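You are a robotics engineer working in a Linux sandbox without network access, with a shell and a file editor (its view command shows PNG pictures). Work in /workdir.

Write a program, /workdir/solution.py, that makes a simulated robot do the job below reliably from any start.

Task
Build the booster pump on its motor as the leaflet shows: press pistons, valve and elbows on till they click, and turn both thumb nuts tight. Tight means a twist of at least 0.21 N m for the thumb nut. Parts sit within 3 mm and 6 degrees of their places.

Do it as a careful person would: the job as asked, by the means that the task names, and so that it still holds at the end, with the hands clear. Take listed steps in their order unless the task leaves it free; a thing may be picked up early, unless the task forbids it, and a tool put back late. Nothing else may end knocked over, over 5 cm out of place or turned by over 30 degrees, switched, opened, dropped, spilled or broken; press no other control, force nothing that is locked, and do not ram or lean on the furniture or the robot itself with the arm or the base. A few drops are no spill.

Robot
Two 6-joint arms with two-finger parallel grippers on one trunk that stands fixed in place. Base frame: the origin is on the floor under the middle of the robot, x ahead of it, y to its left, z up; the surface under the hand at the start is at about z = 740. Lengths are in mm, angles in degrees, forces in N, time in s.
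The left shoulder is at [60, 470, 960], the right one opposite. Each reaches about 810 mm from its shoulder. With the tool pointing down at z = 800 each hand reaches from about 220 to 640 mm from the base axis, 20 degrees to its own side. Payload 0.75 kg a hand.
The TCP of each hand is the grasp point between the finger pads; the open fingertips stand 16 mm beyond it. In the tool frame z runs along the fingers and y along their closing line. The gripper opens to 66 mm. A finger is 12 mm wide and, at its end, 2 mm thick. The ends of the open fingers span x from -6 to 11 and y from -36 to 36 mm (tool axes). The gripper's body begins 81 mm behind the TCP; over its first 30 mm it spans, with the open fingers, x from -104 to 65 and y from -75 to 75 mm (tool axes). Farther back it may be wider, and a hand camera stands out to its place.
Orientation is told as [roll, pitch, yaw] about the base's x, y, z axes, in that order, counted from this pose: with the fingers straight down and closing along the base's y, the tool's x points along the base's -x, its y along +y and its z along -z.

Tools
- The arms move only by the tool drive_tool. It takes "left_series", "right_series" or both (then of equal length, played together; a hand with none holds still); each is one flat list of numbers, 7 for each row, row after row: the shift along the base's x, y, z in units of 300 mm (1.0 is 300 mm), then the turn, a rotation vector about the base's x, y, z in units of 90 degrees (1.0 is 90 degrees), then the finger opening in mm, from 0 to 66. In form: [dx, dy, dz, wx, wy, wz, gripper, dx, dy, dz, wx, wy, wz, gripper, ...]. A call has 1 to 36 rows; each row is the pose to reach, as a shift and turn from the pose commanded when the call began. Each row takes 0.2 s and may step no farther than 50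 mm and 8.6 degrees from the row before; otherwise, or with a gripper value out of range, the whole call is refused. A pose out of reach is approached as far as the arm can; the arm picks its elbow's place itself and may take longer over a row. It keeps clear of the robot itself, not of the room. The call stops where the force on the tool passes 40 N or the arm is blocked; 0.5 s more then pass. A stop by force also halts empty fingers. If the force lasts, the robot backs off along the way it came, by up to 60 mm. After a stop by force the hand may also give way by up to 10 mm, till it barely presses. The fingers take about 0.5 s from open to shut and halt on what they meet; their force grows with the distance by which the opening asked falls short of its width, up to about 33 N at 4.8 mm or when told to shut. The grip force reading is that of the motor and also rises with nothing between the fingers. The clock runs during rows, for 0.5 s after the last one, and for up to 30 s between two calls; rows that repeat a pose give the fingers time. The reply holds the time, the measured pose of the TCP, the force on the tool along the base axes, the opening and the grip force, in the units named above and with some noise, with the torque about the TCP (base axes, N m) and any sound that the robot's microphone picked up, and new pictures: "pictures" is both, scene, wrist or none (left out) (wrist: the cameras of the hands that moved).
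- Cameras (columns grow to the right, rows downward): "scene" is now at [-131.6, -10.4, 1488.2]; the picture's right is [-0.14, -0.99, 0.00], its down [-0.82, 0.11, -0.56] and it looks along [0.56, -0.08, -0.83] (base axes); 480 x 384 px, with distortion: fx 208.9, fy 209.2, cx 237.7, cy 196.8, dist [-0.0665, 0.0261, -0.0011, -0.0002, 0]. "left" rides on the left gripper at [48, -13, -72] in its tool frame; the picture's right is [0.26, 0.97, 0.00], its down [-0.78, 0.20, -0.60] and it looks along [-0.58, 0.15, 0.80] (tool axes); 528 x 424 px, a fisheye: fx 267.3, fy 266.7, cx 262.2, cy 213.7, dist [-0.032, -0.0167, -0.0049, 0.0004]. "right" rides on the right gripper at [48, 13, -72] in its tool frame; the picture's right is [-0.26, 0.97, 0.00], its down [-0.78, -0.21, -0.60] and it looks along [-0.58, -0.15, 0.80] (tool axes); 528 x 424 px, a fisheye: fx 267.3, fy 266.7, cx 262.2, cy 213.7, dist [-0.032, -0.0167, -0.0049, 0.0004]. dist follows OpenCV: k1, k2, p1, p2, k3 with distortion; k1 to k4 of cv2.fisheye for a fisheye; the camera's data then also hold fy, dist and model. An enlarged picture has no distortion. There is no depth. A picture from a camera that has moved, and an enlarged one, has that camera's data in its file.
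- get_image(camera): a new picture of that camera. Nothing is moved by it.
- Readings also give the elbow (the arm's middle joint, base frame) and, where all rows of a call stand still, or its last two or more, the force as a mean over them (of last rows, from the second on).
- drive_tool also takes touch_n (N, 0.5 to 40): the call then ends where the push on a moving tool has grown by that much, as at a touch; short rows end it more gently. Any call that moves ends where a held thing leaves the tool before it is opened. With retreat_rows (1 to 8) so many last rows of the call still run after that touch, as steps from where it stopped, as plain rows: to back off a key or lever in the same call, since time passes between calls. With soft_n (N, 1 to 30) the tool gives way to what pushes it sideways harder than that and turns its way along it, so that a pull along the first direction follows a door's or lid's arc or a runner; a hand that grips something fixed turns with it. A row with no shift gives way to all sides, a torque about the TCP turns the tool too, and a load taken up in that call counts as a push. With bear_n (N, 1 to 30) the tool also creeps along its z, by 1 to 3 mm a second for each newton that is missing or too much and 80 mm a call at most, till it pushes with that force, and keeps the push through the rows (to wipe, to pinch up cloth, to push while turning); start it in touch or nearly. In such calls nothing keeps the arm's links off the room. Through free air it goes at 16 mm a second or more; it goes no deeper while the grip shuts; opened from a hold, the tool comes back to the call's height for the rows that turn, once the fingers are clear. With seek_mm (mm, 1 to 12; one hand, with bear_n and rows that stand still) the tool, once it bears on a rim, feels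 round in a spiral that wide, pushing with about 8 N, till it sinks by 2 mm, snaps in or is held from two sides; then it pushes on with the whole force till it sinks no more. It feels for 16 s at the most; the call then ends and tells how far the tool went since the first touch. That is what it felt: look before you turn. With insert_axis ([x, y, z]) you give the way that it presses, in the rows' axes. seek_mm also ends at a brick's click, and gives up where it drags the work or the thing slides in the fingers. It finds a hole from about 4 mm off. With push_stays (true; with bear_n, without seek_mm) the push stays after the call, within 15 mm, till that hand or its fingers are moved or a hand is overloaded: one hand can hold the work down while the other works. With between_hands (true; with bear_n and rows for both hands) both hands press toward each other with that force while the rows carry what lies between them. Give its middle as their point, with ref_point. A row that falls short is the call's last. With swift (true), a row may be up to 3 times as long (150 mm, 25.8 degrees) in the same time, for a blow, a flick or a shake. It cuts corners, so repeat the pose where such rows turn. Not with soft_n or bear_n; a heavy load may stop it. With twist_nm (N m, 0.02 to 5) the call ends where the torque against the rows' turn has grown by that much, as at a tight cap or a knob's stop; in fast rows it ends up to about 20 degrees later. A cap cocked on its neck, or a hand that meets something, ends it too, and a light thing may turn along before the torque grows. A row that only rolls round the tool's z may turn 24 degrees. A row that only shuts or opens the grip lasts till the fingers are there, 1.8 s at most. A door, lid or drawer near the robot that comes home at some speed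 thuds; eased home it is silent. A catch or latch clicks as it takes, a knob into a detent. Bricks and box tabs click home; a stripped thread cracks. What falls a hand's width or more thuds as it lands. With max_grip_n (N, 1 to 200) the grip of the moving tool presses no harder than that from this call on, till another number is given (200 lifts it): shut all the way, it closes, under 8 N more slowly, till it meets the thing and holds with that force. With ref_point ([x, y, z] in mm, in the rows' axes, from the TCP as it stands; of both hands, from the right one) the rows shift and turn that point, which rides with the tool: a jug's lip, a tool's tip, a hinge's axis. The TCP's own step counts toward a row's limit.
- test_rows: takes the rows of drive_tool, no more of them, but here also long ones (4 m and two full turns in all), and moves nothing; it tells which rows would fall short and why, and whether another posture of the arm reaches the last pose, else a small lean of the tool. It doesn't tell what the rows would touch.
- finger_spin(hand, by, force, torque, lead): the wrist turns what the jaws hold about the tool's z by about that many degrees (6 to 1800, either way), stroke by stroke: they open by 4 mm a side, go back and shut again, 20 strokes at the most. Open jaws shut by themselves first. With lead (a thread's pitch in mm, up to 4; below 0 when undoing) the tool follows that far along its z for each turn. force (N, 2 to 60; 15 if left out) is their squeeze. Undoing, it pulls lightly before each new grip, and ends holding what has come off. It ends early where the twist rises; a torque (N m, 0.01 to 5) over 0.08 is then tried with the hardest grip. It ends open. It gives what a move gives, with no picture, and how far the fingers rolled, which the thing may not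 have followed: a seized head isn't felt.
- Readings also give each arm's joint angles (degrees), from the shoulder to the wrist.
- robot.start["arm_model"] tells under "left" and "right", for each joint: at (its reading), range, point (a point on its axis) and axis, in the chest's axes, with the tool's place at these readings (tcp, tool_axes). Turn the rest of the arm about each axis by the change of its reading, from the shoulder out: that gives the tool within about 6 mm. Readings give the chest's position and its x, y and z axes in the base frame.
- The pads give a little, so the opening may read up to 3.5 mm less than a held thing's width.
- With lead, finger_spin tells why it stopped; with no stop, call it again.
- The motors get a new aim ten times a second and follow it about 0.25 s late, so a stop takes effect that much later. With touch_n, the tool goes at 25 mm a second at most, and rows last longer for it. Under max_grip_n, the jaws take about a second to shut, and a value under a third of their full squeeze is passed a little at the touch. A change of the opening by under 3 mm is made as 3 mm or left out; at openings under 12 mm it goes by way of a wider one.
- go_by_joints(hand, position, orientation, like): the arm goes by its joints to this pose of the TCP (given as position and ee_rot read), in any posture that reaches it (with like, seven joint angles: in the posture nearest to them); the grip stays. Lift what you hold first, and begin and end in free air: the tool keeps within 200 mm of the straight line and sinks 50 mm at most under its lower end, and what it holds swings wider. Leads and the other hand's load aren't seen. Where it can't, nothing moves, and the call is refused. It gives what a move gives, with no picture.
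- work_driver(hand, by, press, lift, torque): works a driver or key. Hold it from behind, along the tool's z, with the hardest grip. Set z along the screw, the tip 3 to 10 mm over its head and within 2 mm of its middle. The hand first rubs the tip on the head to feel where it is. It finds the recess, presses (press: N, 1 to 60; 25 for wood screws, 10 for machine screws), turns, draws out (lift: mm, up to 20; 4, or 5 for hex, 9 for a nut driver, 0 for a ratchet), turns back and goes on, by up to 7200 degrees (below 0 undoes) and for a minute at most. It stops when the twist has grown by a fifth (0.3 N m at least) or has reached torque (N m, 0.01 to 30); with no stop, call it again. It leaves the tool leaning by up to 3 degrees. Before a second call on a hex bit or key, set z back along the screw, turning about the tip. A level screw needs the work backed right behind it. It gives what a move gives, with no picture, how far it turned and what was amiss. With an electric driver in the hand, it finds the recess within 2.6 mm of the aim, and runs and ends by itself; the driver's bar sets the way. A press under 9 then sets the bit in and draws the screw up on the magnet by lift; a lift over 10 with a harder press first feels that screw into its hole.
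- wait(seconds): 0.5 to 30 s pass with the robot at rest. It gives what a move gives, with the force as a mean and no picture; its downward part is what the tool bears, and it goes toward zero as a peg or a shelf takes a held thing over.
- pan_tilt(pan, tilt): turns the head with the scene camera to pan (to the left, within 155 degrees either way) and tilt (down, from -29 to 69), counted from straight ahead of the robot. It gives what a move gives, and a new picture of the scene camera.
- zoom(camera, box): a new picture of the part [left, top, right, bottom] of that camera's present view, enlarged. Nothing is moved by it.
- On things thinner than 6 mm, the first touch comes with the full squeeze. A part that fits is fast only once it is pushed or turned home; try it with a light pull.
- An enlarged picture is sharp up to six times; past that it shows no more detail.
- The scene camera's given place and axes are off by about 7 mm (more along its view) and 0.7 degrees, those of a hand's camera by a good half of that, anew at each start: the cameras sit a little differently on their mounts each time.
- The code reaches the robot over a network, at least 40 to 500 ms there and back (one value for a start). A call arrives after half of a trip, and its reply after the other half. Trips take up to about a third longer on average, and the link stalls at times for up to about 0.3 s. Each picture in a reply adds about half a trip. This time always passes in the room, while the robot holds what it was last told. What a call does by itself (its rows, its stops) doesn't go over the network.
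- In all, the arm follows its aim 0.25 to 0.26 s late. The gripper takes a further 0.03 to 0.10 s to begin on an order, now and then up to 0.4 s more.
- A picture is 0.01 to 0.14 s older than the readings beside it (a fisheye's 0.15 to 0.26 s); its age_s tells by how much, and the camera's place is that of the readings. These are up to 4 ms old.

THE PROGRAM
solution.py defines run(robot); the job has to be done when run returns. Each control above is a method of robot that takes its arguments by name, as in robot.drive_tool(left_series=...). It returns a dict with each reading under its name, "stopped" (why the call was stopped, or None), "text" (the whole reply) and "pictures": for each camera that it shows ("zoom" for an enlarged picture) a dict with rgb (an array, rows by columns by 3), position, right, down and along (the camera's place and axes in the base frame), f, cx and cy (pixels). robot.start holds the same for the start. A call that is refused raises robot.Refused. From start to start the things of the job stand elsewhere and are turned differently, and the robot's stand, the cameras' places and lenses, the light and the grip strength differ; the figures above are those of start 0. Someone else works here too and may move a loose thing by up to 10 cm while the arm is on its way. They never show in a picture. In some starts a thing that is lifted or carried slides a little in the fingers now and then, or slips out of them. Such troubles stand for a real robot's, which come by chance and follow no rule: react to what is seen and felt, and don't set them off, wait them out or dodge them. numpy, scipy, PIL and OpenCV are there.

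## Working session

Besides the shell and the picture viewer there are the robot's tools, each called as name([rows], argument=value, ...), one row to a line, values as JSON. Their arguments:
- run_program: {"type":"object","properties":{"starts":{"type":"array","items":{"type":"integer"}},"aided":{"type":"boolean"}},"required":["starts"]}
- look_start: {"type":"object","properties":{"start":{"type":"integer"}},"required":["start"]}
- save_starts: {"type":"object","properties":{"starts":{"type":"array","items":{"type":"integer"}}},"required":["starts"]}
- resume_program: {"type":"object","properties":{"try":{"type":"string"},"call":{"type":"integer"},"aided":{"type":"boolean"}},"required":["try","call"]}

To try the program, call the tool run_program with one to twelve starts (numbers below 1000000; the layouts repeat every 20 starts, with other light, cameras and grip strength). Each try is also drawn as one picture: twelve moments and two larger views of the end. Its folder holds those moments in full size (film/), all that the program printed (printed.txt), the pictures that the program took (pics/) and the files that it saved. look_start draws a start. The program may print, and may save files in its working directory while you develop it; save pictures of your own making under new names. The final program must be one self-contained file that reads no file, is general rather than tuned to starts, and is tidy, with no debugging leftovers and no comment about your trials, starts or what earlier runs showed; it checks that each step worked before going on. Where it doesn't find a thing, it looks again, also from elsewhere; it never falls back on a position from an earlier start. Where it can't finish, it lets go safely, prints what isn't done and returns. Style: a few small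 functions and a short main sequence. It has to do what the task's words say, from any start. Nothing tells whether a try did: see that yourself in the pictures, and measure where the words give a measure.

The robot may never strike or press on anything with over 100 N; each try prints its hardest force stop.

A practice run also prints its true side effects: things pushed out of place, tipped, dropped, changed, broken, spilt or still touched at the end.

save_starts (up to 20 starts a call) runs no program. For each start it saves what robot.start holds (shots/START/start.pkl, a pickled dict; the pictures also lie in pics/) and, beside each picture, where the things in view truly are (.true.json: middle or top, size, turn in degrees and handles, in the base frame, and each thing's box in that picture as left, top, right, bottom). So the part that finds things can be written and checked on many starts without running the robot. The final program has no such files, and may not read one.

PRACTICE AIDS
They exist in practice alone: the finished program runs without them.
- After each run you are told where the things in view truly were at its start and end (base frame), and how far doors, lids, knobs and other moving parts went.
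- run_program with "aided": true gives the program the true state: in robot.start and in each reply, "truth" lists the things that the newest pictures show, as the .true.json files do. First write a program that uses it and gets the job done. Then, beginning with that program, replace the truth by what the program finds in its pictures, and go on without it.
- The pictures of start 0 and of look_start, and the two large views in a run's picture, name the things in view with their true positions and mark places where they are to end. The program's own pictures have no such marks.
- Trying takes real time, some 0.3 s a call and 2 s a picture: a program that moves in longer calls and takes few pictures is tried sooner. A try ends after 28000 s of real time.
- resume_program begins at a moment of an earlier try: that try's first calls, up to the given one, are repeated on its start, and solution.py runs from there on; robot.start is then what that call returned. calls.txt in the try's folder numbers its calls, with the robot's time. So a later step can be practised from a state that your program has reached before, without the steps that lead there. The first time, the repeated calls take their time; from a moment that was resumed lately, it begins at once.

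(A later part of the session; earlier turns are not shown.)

```bash
cd /workdir; wc src/*.py; ls runs | tail -20
```

```text
  204   934  7362 src/a_geometry.py
  132  1053  7497 src/b_parts.py
   54   348  2717 src/c_kinematics.py
  132   496  4545 src/d_belief.py
  219  1639 12667 src/e_vision.py
  197  1092  9767 src/f_robot.py
  211  1291 10792 src/g_rig.py
  161  1105  7793 src/h_plan.py
  286  1839 13463 src/i_skills.py
  121   688  5401 src/j_nuts.py
   75   390  3083 src/z_main.py
 1792 10875 85087 total
039_start46
039_start52
040_start63
040_start66
040_start72
040_start79
041_start81
041_start86
041_start93
041_start95
042_start104
042_start106
042_start112
042_start115
043_start121
043_start125
043_start130
043_start131
043_start135
043_start138
```

```bash
cd /workdir; cat src/i_skills.py
```

```text
# ---------------------------------------------------------------- picking and putting down

def lowest_corner(T):
    """How high the lower corner of the fingertips is with them at T."""
    return moved(T, FINGER[:2])[:, 2].min()


def pick(rig, part, grip):
    kind, arm, fingers, camera, T = part.kind, grip.arm, grip.arm.fingers, grip.arm.camera, grip.T
    depth = moved(part.T, kind.skin)[:, 2].max() - lowest_corner(part.T @ T)
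    travel(rig, arm, fingers, raised(part.T @ T, 50 + depth / 2), min(ajar(grip.width) + 5, 66))
    if not rig.look(camera, part, spread((1, 1, 0), (0, 0, 4)), spread((4, 4, 1), (0, 0, 6))):
        rig.lose(part, "is not where it was")
    if kind.period < 90:
        T = at(yaw=yaw_of(inv(part.T) @ fingers.T @ inv(T))) @ T
    arm.go(fingers, raised(part.T @ T, depth + 12))
    tips = moved(fingers.T, corners_of((0, 0, -6), (6, arm.opening / 2 + 3, 6)))
    picture = camera.picture(np.vstack([rig.around(camera, part), tips]))
    if not rig.locate(picture, camera, part):
        rig.lose(part, "is not where it was")
    rig.locate(picture, camera, fingers)
    arm.settle(fingers, raised(part.T @ T, depth + 6), 2, 3)
    rig.missed.append(part.T @ T)
    close_on(arm, part, part.T @ T, grip.width)
    rig.missed.pop()
    part.ride_on(fingers)
    part.loosen(spread(.8, 1.5))
    arm.held, arm.width, arm.as_picked, part.strayed = part, grip.width, part.local, True
    arm.go(part, at(z=45) @ part.T)


def close_on(arm, part, T, width):
    """Goes down to a grip and shuts the fingers. For a flat part they touch down first, and shut gently lest it squeeze out."""
    fingers, flat = arm.fingers, lies_flat(part)
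    arm.go(fingers, raised(T, 1 + 4 * flat))
    arm.settle(fingers, raised(T, 3 * flat), 1)
    rest = arm.rest()
    if flat:
        slide(arm, fingers, T, -1.5, rest)
        arm.bear(rest, 6)
    arm.grip(0, 11 if flat else 200)
    if flat:
        arm.relax(rest)
    if not max(.3 * width if part.kind.soft else width - 4.5, 2.5) < fingers.opening < width + 2.5:
        raise Trouble(f"the {part.kind.name} is not between the fingers")


def slide(arm, frame, goal, end, rest):
    """Lowers a frame that rides on the hand to the height end over its goal, or till it meets something."""
    height = (frame.T - goal)[2, 3]
    while (frame.T - goal)[2, 3] > end + .5 and height > end - 6 and arm.load(rest) < 6:
        height -= np.clip(((frame.T - goal)[2, 3] - end) / 2, 3, 10)
        if not arm.follow(arm.line_to(frame, at(z=height) @ goal), free=False):
            return


def lowest(part, attitude=np.eye(4)):
    """How far above its support a held part has to be let go for the fingertips to stay clear."""
    return max(0, 1 - lowest_corner(attitude @ inv(part.local)))


def let_go(arm, opening):
    arm.grip(opening)
    arm.held = None
    arm.go(arm.fingers, at(z=30) @ arm.fingers.T)


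def check_hold(rig, arm, part):
    """Sees how a part sits in the fingers, where it may have slid; tells whether that is known."""
    if arm.fingers.opening < 2.5:
        arm.lose_hold()
    return arm.squashes(part) or rig.look(arm.camera, part, spread(1, 2), spread(4, 9))


def easiest_place(rig, arm, part, places):
    """Where to set a held part down, upright if it can be. One that dangles is set down as it was picked up."""
    points = obstacles(rig, part)
    for part.local in (part.local, arm.as_picked):
        turns = [best_turn(arm, part.kind, place, inv(part.local), 30, ajar(arm.width), points) for place in places]
        total, T = least(((total + tilt_of(T), T) for total, T in turns), (np.inf, None))
        if total < np.inf:
            return T
    raise Trouble(f"there is no place to put the {part.kind.name} down")


def put_down(rig, arm, part, places):
    """Sets a held part on the mat at one of some places."""
    check_hold(rig, arm, part)
    T = easiest_place(rig, arm, part, places)
    travel(rig, arm, part, at(z=30) @ T)
    arm.settle(part, at(z=18) @ T, 2)
    rest, end = arm.rest(), lowest(part, at(z=-TABLE_Z) @ T)
    slide(arm, part, T, end - 1, rest)
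    arm.relax(rest)
    if (part.T - T)[2, 3] > end + 10:
        rig.clutter = np.vstack([rig.clutter, T[:2, 3]])
        raise Trouble(f"the {part.kind.name} does not reach the mat")
    part.put(None, at(*(part.T - T)[:2, 3]) @ T, spread((2, 2, .7), (.2, .2, 3)))
    let_go(arm, min(ajar(arm.width) + 5, 66))


def fetch(rig, part, goal, entry):
    """Gets a part into a hand that can bring it to its goal, if need be by way of the mat; gives that arm."""
    for arm in rig.arms:
        if arm.held is part:
            return arm
    for _ in range(5):
        grip, place = plan_route(rig, part, goal, entry)
        arm, away = grip.arm, (part.T - rig.motor.T)[:2, 3]
        crossing = place is not None or norm(away) < 200 or (arm is rig.left) == (away[1] < 0)
        (park if crossing else watch)(rig, rig.other(arm))
        pick(rig, part, grip)
        if place is None:
            return arm
        put_down(rig, arm, part, [place])
    raise Trouble(f"no hand can bring the {part.kind.name} to the pump")


# ---------------------------------------------------------------- fitting parts

def measure(rig, arm, part, support, goal):
    """Looks with both hands at a part and at its place; gives the cameras that saw the part, with their pictures."""
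    points = np.vstack([moved(part.T, part.kind.skin), moved(goal, part.kind.skin)])
    points = corners_of((points.min(0) + points.max(0)) / 2, np.ptp(points, axis=0) / 2)
    pictures = [(each.camera, each.camera.picture(points, 15)) for each in (arm, rig.other(arm))]
    things = [part] * (not arm.squashes(part)) + [support] + [rig.motor] * (support is not rig.motor)
    return [(camera, picture) for camera, picture in pictures if [rig.locate(picture, camera, thing) for thing in things][0]]


def check_motor(rig, arm):
    """Looks where the motor is, if need be from more than one side."""
    for turn, shifts in ((0, (.15, 5, 15)), (-25, (15, 35)), (25, (15,))):
        watch(rig, arm, turn)
        if rig.look(arm.camera, rig.motor, *(spread((shift, shift, 0), (0, 0, .5 * shift)) for shift in shifts)):
            return
    raise Trouble("the motor is not where it was")


def enter(arm, part, goal, entry, depth):
    """Lowers a held part lightly, centred over its goal, to a depth under entry; gives the last readings in free air."""
    blocked, before, rest = 0, 0, arm.rest()
    for _ in range(16):
        *aside, height = (part.T - goal)[:3, 3]
        if entry + 1.5 < height < before - 1:
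            rest = arm.rest()
        blocked, before = blocked + (arm.load(rest) > 4.5), height
        if height < entry - depth or blocked > 2:
            break
        sink = max(height - entry - 2, 2.5 if norm(aside) < .7 or height < entry else .3)
        arm.nudge(part, at(z=height - min(sink, .7 * (6 - arm.load(rest)))) @ goal, .5)
    return rest


def is_guided(rig, arm, part, support, goal, entry):
    """Whether a held part has got onto what guides it. A plate may have met one stud and tipped in the fingers."""
    if (part.T - goal)[2, 3] > entry - 2.5:
        return False
    if part.kind.is_plate:
        part.loosen(spread(.5, 3))
        measure(rig, arm, part, support, part.T)
    return moved(inv(goal) @ part.T, [[x * part.kind.is_plate, 0, 0] for x in STUDS])[:, 2].max() < entry - 2


def bring_over(rig, arm, part, support, seat, entry):
    """Carries a held part over its seat; gives that of the seat's like poses which suits the arm best."""
    check_hold(rig, arm, part)
    total, T = best_turn(arm, part.kind, support.T @ seat, inv(part.local), entry + 10, ajar(arm.width), obstacles(rig, part))
    if total == np.inf:
        raise Trouble(f"the {part.kind.name} sits too far askew in the fingers")
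    turned = inv(support.T) @ T
    travel(rig, arm, part, at(z=max(entry + 26, floor(rig, T[:3, 3]) - T[2, 3])) @ T)
    check_motor(rig, rig.other(arm))
    arm.go(part, at(z=entry + 26) @ support.T @ turned)
    return turned


def line_up(rig, arm, part, support, seat, entry):
    """Brings a held part close over the studs or the peg that will guide it, looking on the way."""
    part.loosen(spread(.8, 1.8))
    for height in (15, 7):
        over = at(z=entry + height) @ support.T @ seat
        arm.go(part, over)
        arm.settle(part, over, 2.5)
        if not (measure(rig, arm, part, support, at(z=-height - part.kind.height) @ over) or check_hold(rig, arm, part)):
            raise Trouble(f"the {part.kind.name} is not to be seen in the fingers")


def press(arm, rest, most, done):
    """Presses straight down, harder and harder, till done."""
    for load in (*range(6, most, 4), most, most):
        if done():
            break
        arm.bear(rest, load)


def put_on(rig, arm, part, support, seat, entry):
    """Seats a held part and lets it go; tells whether it was felt to go home.

    A rubber plate catches on the studs where a hand holds it against them, so it is left to slide down by itself.
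    """
    kind, turned = part.kind, bring_over(rig, arm, part, support, seat, entry)

    def gap():
        return (part.T - support.T @ turned)[2, 3] - lowest(part)

    for aside in [(0, 0)] * 2 + list(1.2 * compass(90)):
        line_up(rig, arm, part, support, turned, entry)
        rest = enter(arm, part, at(*aside) @ support.T @ turned, entry, 5.5 if kind.is_plate else 2.5)
        guided = is_guided(rig, arm, part, support, support.T @ turned, entry)
        if guided and not (kind.is_plate and kind.soft):
            slide(arm, part, support.T @ turned, lowest(part), rest)
            press(arm, rest, 14 if kind.is_plate else 30, lambda: rig.clicked if kind.clicks else gap() < 1)
        arm.relax(rest)
        if guided and (kind.is_plate or gap() < 6):
            felt = rig.clicked if kind.clicks else gap() < 2
            part.put(support, seat, spread(1, 1))
            let_go(arm, ajar(arm.width))
            return felt
    raise Trouble(f"the {kind.name} does not go on")


def height_over_seat(rig, arm, part, support, seat, about):
    """Looks how far a part on the pump lies above its seat, given a guess; None if it is not seen there.

    All plates have the same outline, so their colour must be right too, in each view that shows it.
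    """
    tilt = 1 + about // 4
    part.put(support, seat @ at(z=about), spread((.8, .8, max(2.5, .6 * about)), (tilt, tilt, 3 if part.kind.period > 90 else 8)))
    seen = measure(rig, arm, part, support, part.T)
    height = (part.local - seat)[2, 3]
    if part.kind.is_plate:
        paints = [picture.painted(part.kind.paint, part.seen_from(camera)[0], rig.hiders(camera, part)) for camera, picture in seen]
        return height if height > -.8 and min(filter(None, paints), default=0) > .2 else None
    return height if seen and height > -3 else None


def push_home(rig, part):
    """Presses on a part that sits too high with the shut fingertips; gives the arm that did it."""
    top, points = moved(part.T, [0, 25 * part.kind.is_plate, part.kind.height]), obstacles(rig, part)
    poses = [(arm, lean, at(*top, arm.linkage.heading(top) + turn) @ grip_pose(lean, 0))
             for arm, lean, turn in itertools.product(rig.arms, LEANS, range(-60, 61, 20))]
    _, arm, T = least((cost(arm, T, 20, 0, points) + (lean / 15) ** 2, arm, T) for arm, lean, T in poses)
    watch(rig, rig.other(arm))
    travel(rig, arm, arm.fingers, at(z=25) @ T, 0)
    arm.settle(arm.fingers, at(z=14) @ T, 2)
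    arm.settle(arm.fingers, at(z=6) @ T, .8)
    rest = arm.rest()
    slide(arm, arm.fingers, T, -2, rest)
    press(arm, rest, 34, lambda: rig.clicked)
    arm.relax(rest)
    arm.go(arm.fingers, at(z=30) @ arm.fingers.T)
    arm.grip(66)
    return arm


def check_seat(rig, arm, part, support, seat, entry, felt):
    """Makes sure that a part is on its seat, and presses it home if it is not."""
    for pushes in range(4):
        for about in (1, 1) if felt else (1, 1, entry / 2):
            height = height_over_seat(rig, arm, part, support, seat, about)
            if height is not None:
                break
            watch(rig, arm)
        if height is None and not felt:
            rig.lose(part, "is not on the pump")
        if height is None or (rig.clicked or pushes and height < 1 if part.kind.clicks else height < 2.3):
            part.expect(support, seat @ at(yaw=yaw_of(inv(seat) @ part.local)), spread((.6, .6, .15), (.1, .1, 99)))
            return
        arm = push_home(rig, part)
    raise Trouble(f"the {part.kind.name} does not go home")


def mount(rig, part, support, seat, entry):
    """Fits a part, going on from wherever it is. One that got lost over its seat is first looked for there."""
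    if part.parent is support or part in rig.lost and norm((part.T - support.T @ seat)[:2, 3]) < 25:
        check_motor(rig, rig.left)
        watch(rig, rig.right)
        if part in rig.lost and any(height_over_seat(rig, rig.right, part, support, seat, about) is not None for about in (1, entry / 2)):
            rig.regain(part)
        if part in rig.parts:
            return check_seat(rig, rig.right, part, support, seat, entry, False)
        part.ride_on(None)
    if part in rig.lost:
        recover(rig, part)
    arm, rig.clicked = fetch(rig, part, support.T @ seat, entry), False
    check_seat(rig, arm, part, support, seat, entry, put_on(rig, arm, part, support, seat, entry))
```

```bash
cd /workdir; cat src/j_nuts.py src/z_main.py src/f_robot.py
```

```text
# ---------------------------------------------------------------- turning the nuts

NUT_SEAT, THREAD, PITCH = 58, 6.6, 1
NUT_OPEN, NUT_GRIP_Z, OVER_NUT, LIGHT_GRIP = 42, 5.5, 11, 6
DRAGGING, TIGHT = .1, .38


def sweep(rig, arm, nut, lean):
    """The longest clockwise run of headings over which the fingers can hold a nut."""
    grip, points, low = grip_pose(lean, NUT_GRIP_Z), obstacles(rig, nut), moved(rig.motor.T, [*nut.local[:2, 3], NUT_SEAT])
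    headings = arm.linkage.heading(low) + np.arange(150, -151, -7.5)

    def is_free(heading):
        T = at(*low, heading) @ grip
        return cost(arm, T, THREAD, NUT_OPEN, points) < 9 and joints_at(arm, at(z=THREAD + OVER_NUT) @ T)[2] > 38

    runs = itertools.groupby(headings, is_free)
    return max((list(run) for free, run in runs if free), key=len, default=[])


def check_nut(rig, arm, nut):
    """Looks where a nut is now; the motor may have shifted under it."""
    nut.loosen(spread((0, 0, .3), (0, 0, 8)))
    for shift in (.3, 1, 3):
        rig.motor.loosen(spread((shift, shift, 0), (0, 0, .7 * shift)))
        picture = arm.camera.picture(moved(nut.T, corners_of((0, 0, 0), (24, 24, 14))))
        if rig.locate(picture, arm.camera, nut):
            rig.locate(picture, arm.camera, next(part for part in rig.parts if part.kind is HEAD))
            return
    raise Trouble("the thumb nut is not where it was")


def plan_turning(rig, nut):
    """The arm, its grip and the headings of a stroke: long strokes count, and a small lean."""
    sweeps = [(arm, lean, sweep(rig, arm, nut, lean)) for arm, lean in itertools.product(rig.arms, np.arange(0, 56, 5))]
    _, arm, lean, headings = least((lean / 3.5 - min(len(run), 28) - 99 * (len(run) > 8), arm, lean, run) for arm, lean, run in sweeps)
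    if len(headings) < 5:
        raise Trouble("no hand has room to turn the thumb nut")
    return arm, grip_pose(lean, NUT_GRIP_Z), np.array(headings)


def around_nut(nut, grip, heading, rise=0):
    return at(*nut.T[:3, 3] + [0, 0, rise], heading) @ grip


def arc(arm, nut, grip, headings, rise):
    return [arm.joints_for(arm.fingers, around_nut(nut, grip, heading, rise)) for heading in headings]


def nearly_down(nut):
    return nut.local[2, 3] < NUT_SEAT + 2.5


def reach_for(rig, arm, nut, grip, heading):
    """Looks at a nut from just above it, and brings the open fingers down round it."""
    check_nut(rig, arm, nut)
    arm.settle(arm.fingers, around_nut(nut, grip, heading, OVER_NUT), 3)
    arm.go(arm.fingers, around_nut(nut, grip, heading, 2))
    arm.settle(arm.fingers, around_nut(nut, grip, heading), 1.5, 3)


def turn_lightly(arm, nut, grip, headings):
    """One stroke with a grip that slips once the nut is down, keeping level with it; tells whether it began to drag."""
    arm.grip(0, LIGHT_GRIP)
    arm.trim_lead()
    rise = -1
    for stations in np.array_split(headings[1:], 1 + len(headings) // (5 if nearly_down(nut) else 9)):
        if not arm.follow(arc(arm, nut, grip, stations, rise), free=False):
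            return False
        *aside, height = (arm.fingers.T - around_nut(nut, grip, stations[-1]))[:3, 3]
        if nearly_down(nut) and (arm.twist > DRAGGING or norm(aside) > 6):
            return True
        rise -= np.clip(.8 * height, -2.5, 2.5)
    return False


def turn_firmly(arm, nut, grip, headings):
    """A short stroke with the full grip, in smaller steps as the twist grows; tells whether the nut got tight."""
    arm.grip(0)
    arm.trim_lead()
    heading, end = headings[0], max(headings[-1], headings[0] - 100)
    while heading > end:
        heading -= 3 if arm.twist > 1.5 * DRAGGING else 7
        if not arm.follow(arc(arm, nut, grip, [heading], -.5), free=False):
            return False
        if arm.twist > TIGHT:
            return True
    return False


def turn_back(arm, nut, grip, headings):
    """Opens the fingers and goes back above the nut to the beginning of a stroke."""
    arm.grip(NUT_OPEN)
    turned = max((headings[0] - yaw_of(arm.fingers.T @ inv(grip)) + 30) % 360 - 30, 0)
    nut.local = nut.local @ at(z=-min(.8 * PITCH * turned / 360, nut.local[2, 3] - NUT_SEAT))
    arm.go(arm.fingers, at(z=OVER_NUT) @ arm.fingers.T)
    arm.trim_lead()
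    arm.move(arc(arm, nut, grip, headings[headings >= headings[0] - turned][::-1], OVER_NUT))


def tighten(rig, nut):
    """Runs a nut down lightly till it drags or sinks no more, then turns it on firmly till it is tight."""
    check_motor(rig, rig.left)
    arm, grip, headings = plan_turning(rig, nut)
    park(rig, rig.other(arm))
    travel(rig, arm, arm.fingers, around_nut(nut, grip, headings[0], 22), NUT_OPEN)
    turns, heights, firm = np.ptp(headings) / 360, [], False
    for _ in range(int(2 * THREAD / PITCH / turns) + 12):
        reach_for(rig, arm, nut, grip, headings[0])
        heights.append(nut.local[2, 3])
        lately = heights[:-int(np.ceil(1 / turns))][-1:]
        firm = firm and nearly_down(nut) or any(height - heights[-1] < .3 * PITCH for height in lately)
        if not firm:
            firm = turn_lightly(arm, nut, grip, headings)
        elif turn_firmly(arm, nut, grip, headings):
            let_go(arm, NUT_OPEN)
            if nearly_down(nut):
                return
            raise Trouble("the thumb nut jams before it is down")
        turn_back(arm, nut, grip, headings)
    raise Trouble("the thumb nut does not get tight")
# ---------------------------------------------------------------- the job

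def leaflet(facing):
    """The steps: a part's kind, what it goes on, its seat there, and how far above that it is first guided."""
    return [(BEARING, MOTOR, at(), 10.7), (WOBBLE, MOTOR, at(z=4), 8), (HOUSING, MOTOR, at(), STUD_TIP),
            (DIAPHRAGM, MOTOR, at(z=20), STUD_TIP - 20), *((PISTON, DIAPHRAGM, at(x, y, 3), 6) for x, y in PEGS),
            (VALVE_PLATE, MOTOR, at(z=23), STUD_TIP - 23), (VALVE, VALVE_PLATE, at(z=15), 6),
            (GASKET, MOTOR, at(z=38), STUD_TIP - 38), (HEAD, MOTOR, at(z=40), STUD_TIP - 40),
            *((NUT, MOTOR, at(x, 0, NUT_SEAT + THREAD), STUD_TIP - NUT_SEAT - THREAD) for x in STUDS),
            *((ELBOW, HEAD, at(0, y, 24, facing), 13.3) for y in SPIGOTS)]


def get_ready(rig):
    find(rig)
    for arm in rig.arms:
        see_fingers(rig, arm)
        calibrate(rig, arm)
    rig.clutter = clutter(rig.overview, rig.scene, rig.motor)


def attempt(action, *arguments):
    """Does something; tells whether it went without trouble."""
    try:
        action(*arguments)
        return True
    except Trouble as trouble:
        print(f"Trouble: {trouble}.")
        return False


def withdraw(rig, arm):
    """Lifts a hand clear of its work: with what it holds level, or else with its fingers opened a little."""
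    if arm.held and check_hold(rig, arm, arm.held) and tilt_of(arm.held.T) < 12:
        x, y, z = place = arm.held.T[:3, 3]
        arm.go(arm.held, at(x, y, max(z, floor(rig, place)), yaw_of(arm.held.T)))
    elif not arm.held and arm.fingers.T[2, 3] < floor(rig, arm.fingers.T[:3, 3]) - 7:
        let_go(arm, min(arm.fingers.opening + 10, 66))


def set_aside(rig, arm):
    if arm.held:
        park(rig, rig.other(arm))
        put_down(rig, arm, arm.held, free_places(rig, arm.held, arm.held.kind.attitudes, 8))


def stand_back(rig):
    """Gets both hands empty and clear. One that is hindered tries again after the other has gone."""
    for _ in range(4):
        if all([attempt(action, rig, arm) for action in (withdraw, set_aside, park) for arm in rig.arms]):
            return


def persist(rig, action, *arguments):
    """Does something; after trouble it stands back and tries again. Tells whether it worked."""
    for _ in range(5):
        if attempt(action, rig, *arguments):
            return True
        stand_back(rig)
    return False


def do_step(rig, kind, on, seat, entry):
    part = next(part for part in rig.parts + rig.lost if part.kind is kind and part.parent is None)
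    support = next(part for part in rig.parts + rig.lost if part.kind is on)
    return persist(rig, mount, part, support, seat, entry) and (kind is not NUT or persist(rig, tighten, part))


def run(robot):
    rig = Rig(robot)
    ready = persist(rig, get_ready)
    steps = leaflet(facing=180 * (rig.label < 0))
    while ready and steps and do_step(rig, *steps[0]):
        steps.pop(0)
    stand_back(rig)
    print("Not done: " + ", ".join(kind.name for kind, *_ in steps) + "." if steps else "The pump is built.")
# ---------------------------------------------------------------- cameras and arms

class Camera(Frame):
    def __init__(self, rig, name, parent, local, doubt):
        super().__init__(rig.belief, parent, local, doubt)
        self.rig, self.name, lens = rig, name, rig.robot.start["pictures"][name]
        self.size = np.array(lens["rgb"].shape[1::-1])
        self.matrix = np.array([[lens["f"], 0, lens["cx"]], [0, lens["fy"], lens["cy"]], [0, 0, 1]])
        self.dist, self.fisheye = np.array(lens["dist"], float), lens["model"] == "fisheye"

    def frame_around(self, points):
        """The corners of the part of the plain picture that shows some points."""
        ahead = moved(inv(self.T), points)[None]
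        ahead[..., 2] = np.maximum(ahead[..., 2], 10)
        project = cv2.fisheye.projectPoints if self.fisheye else cv2.projectPoints
        uv = project(ahead, np.zeros(3), np.zeros(3), self.matrix, self.dist)[0].reshape(-1, 2)
        return np.clip(uv.min(0), 0, self.size), np.clip(uv.max(0), 0, self.size)

    def zoom(self, middle, size):
        """An enlarged picture. It is older than the readings beside it, so it is taken again while the hand still sways."""
        corner = np.clip(middle - size / 2, 0, self.size - size)
        for _ in range(4):
            before = self.T
            tile = self.rig.call("zoom", camera=self.name, box=np.r_[corner, corner + size].tolist())["pictures"]["zoom"]
            for arm in self.rig.arms:
                if arm.camera is self:
                    arm.stands_at(camera_pose(tile) @ inv(arm.mount))
            if norm((self.T - before)[:3, 3]) < 1.9:
                break
        return tile

    def picture(self, points, border=10):
        low, high = self.frame_around(points)
        tile = self.zoom((low + high) / 2, np.full(2, np.clip((high - low).max() + 2 * border, 90, 400)))
        return Picture(tile["rgb"], tile["f"], tile["cx"], tile["cy"])

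    def panorama(self, points):
        low, high = self.frame_around(points)
        size = self.size / 4.8
        counts = np.maximum(np.ceil((high - low) / (.92 * size)), 1).astype(int)
        return stitched([self.zoom(low + (high - low) * (np.array(cell) + .5) / counts, size) for cell in np.ndindex(*counts)])


class Arm:
    """An arm and its hand. Each joint trails its command by a lead, and by its play against the way it last went."""
    PLAY = np.array([.09, .4, .2, .12, .16, .12])
    NO_STEP = np.array([.03, .04, .06, .1, .08, .25])
    EASE = np.array([.12, .2, .12, .5, .5, 1])
    STIFFNESS = np.array([5, 5.5, 6, 2, 2.7, 1])

    def __init__(self, rig, side):
        start = rig.robot.start
        self.rig, self.side = rig, side
        self.linkage = Linkage(np.add(start["arm_model"][side]["point"][1], start["chest position"]).round())
        self.joints = Joints(rig.belief, self.linkage)
        self.wrist = Flex(rig.belief, self.joints)
        self.fingers = Fingers(rig.belief, self.wrist)
        self.mount = inv(self.read_pose(start)) @ camera_pose(start["pictures"][side])
        self.camera = Camera(rig, side, self.wrist, self.mount, spread((3.5, 3.5, 7), .45))
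        self.take(start)
        self.command = self.aim = self.joints.read
        self.lead = self.way = np.zeros(6)
        self.opening, self.held, self.width, self.as_picked = 66, None, 0, None

    def read_pose(self, reply):
        turn = Rotation.from_euler("xyz", reply[self.side + "_ee_rot"], degrees=True)
        return pose(turn.as_matrix(), reply[self.side + "_position"]) @ DOWN

    def stands_at(self, T):
        before, self.joints.read = self.joints.read, self.linkage.inverse(T)
        self.wrist.fade(.5 + 4 * norm(self.joints.read - before))

    def take(self, reply):
        self.stands_at(self.read_pose(reply))
        self.force, self.twist = np.array(reply[self.side + "_ft_force"]), reply[self.side + "_torque"][2]
        self.fingers.opening = reply[self.side + "_opening"]

    def joints_for(self, frame, T):
        """The readings at which a frame that rides on the hand is at T."""
        return self.linkage.inverse(T @ inv(frame.T) @ self.joints.T) - self.joints.offsets

    def send(self, aims, **options):
        """Commands some joint positions in turn; tells whether the call ran through."""
        steps = [self.command]
        for aim in np.clip(aims, LOWEST - 3, HIGHEST + 3):
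            steps += self.linkage.steps(steps[-1], aim)
        for first in range(1, len(steps), 24):
            origin, poses = self.linkage.forward(self.command), [self.linkage.forward(q) for q in steps[first:first + 24]]
            rows = [[*(T - origin)[:3, 3] / 300, *untwist(T @ inv(origin))[3:] / 90, self.opening] for T in poses]
            reply = self.rig.call("drive_tool", **{self.side + "_series": np.ravel(rows).tolist()}, **options)
            self.command = steps[first:first + 24][-1]
            if reply["stopped"] or "out of reach" in reply["text"]:
                self.command = self.aim = self.joints.read
                if self.held and "left the tool" in reply["text"]:
                    self.lose_hold()
                return False
        return True

    def squashes(self, part):
        return self.held is part and part.kind.soft and self.fingers.opening < self.width - 3.6

    def lose_hold(self):
        part, self.held = self.held, None
        self.rig.lose(part, "slipped out of the fingers")

    def follow(self, path, free=True, **options):
        """Goes through some joint readings. In free air it learns the lead anew."""
        aims = []
        for joints in path:
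            moving = abs(joints - self.aim) > self.NO_STEP
            self.way, self.aim = np.where(moving, np.sign(joints - self.aim), self.way), np.where(moving, joints, self.aim)
            aims.append(joints + self.lead + self.way * self.PLAY)
        done = self.send(aims, **options)
        if done and free:
            self.learn_lead()
        return done

    def learn_lead(self):
        self.aim, self.lead = self.joints.read, self.command - self.joints.read - self.way * self.PLAY

    def trim_lead(self):
        """Keeps of the lead what shifts the fingertips; the rest is the slack of a stretched arm, and does not last."""
        J = (carried(TIP) @ self.linkage.jacobian(self.joints.read))[:3]
        self.lead = np.linalg.pinv(J) @ J @ self.lead

    def line_to(self, frame, T, speed=20):
        """The joint readings along a straight line of a frame that rides on the hand; it slows toward the end."""
        here = frame.T
        change = untwist(inv(here) @ T)
        length = max(norm(change[:3]), 4 * norm(change[3:]))
        shares = 1 - np.linspace(1, 0, int(1.5 * length / speed) + 2 + (length > 6))[1:] ** 1.5
        return [self.joints_for(frame, here @ twist(share * change)) for share in shares]

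    def swing_to(self, frame, T, floor):
        """Like line_to, but by the joints. The shoulder keeps the frame over the height that floor gives for each place."""
        start, goal, here = self.joints.read, self.joints_for(frame, T), frame.T
        on_hand, path = (inv(self.joints.T) @ here)[:, 3], []
        count = int(max(norm((T - here)[:3, 3]) / 22, abs(goal - start).max() / 5)) + 3
        for share in (1 - np.cos(np.linspace(0, np.pi, count + 1)[1:])) / 2:
            joints = start + share * (goal - start)
            there = (self.linkage.forward(joints + self.joints.offsets) @ on_hand)[:3]
            lowest = max(floor(there), min(here[2, 3], T[2, 3]))
            joints[1] -= np.degrees(max(lowest - there[2], 0) / norm((there - self.linkage.shoulder)[:2]))
            path.append(joints)
        return path

    def move(self, path):
        if not self.follow(path):
            raise Trouble(f"the {self.side} arm was stopped")

    def go(self, frame, T):
        self.move(self.line_to(frame, T))

    def nudge(self, frame, T, height=1.):
        """A small step of an upright frame toward T, most of it by the light joints; height is how little that counts."""
        here = frame.T
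        J = carried(inv(self.joints.T) @ here @ pose(here[:3, :3].T, 0)) @ self.linkage.jacobian(self.joints.read + self.joints.offsets)
        off = np.r_[(T - here)[:3, 3], untwist(T @ inv(here))[3:]]
        J, off = (np.divide(a.T, (.3, .3, height, 1.2, 1.2, .6)).T for a in (J, off))
        self.move([self.joints.read + solve(J.T @ J + np.diag(self.EASE ** -2), J.T @ off)])

    def settle(self, frame, T, within, tries=4):
        """Corrects till a frame that rides on the hand is at T; its height counts less."""
        for _ in range(tries):
            aside = (frame.T - T)[:3, 3]
            if max(norm(aside[:2]) / within, abs(aside[2]) / (.6 + within), norm(untwist(inv(T) @ frame.T)[3:]) / 1.5) < 1:
                return
            self.nudge(frame, T, .6)

    def bear(self, rest, load):
        """A step toward pressing straight down with a load."""
        J = self.joints.T[:3, :3] @ self.linkage.jacobian(self.joints.read)[:3]
        self.send([self.command + np.degrees(J.T @ (self.force - rest.force - [0, 0, load])) / 1000 / self.STIFFNESS])

    def rest(self):
        """The readings in free air, to compare with later."""
        return Rest(self.force, self.lead)

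    def load(self, rest):
        return (self.force - rest.force)[2]

    def relax(self, rest):
        self.aim, self.lead, self.way = self.joints.read, rest.lead, np.zeros(6)
        self.follow([self.aim], free=False)

    def grip(self, opening, force=200):
        self.opening = opening
        self.send([self.command] * 2, max_grip_n=force)


Rest = collections.namedtuple("Rest", "force lead")


def within_limits(joints):
    return ((joints > LOWEST) & (joints < HIGHEST)).all()
```

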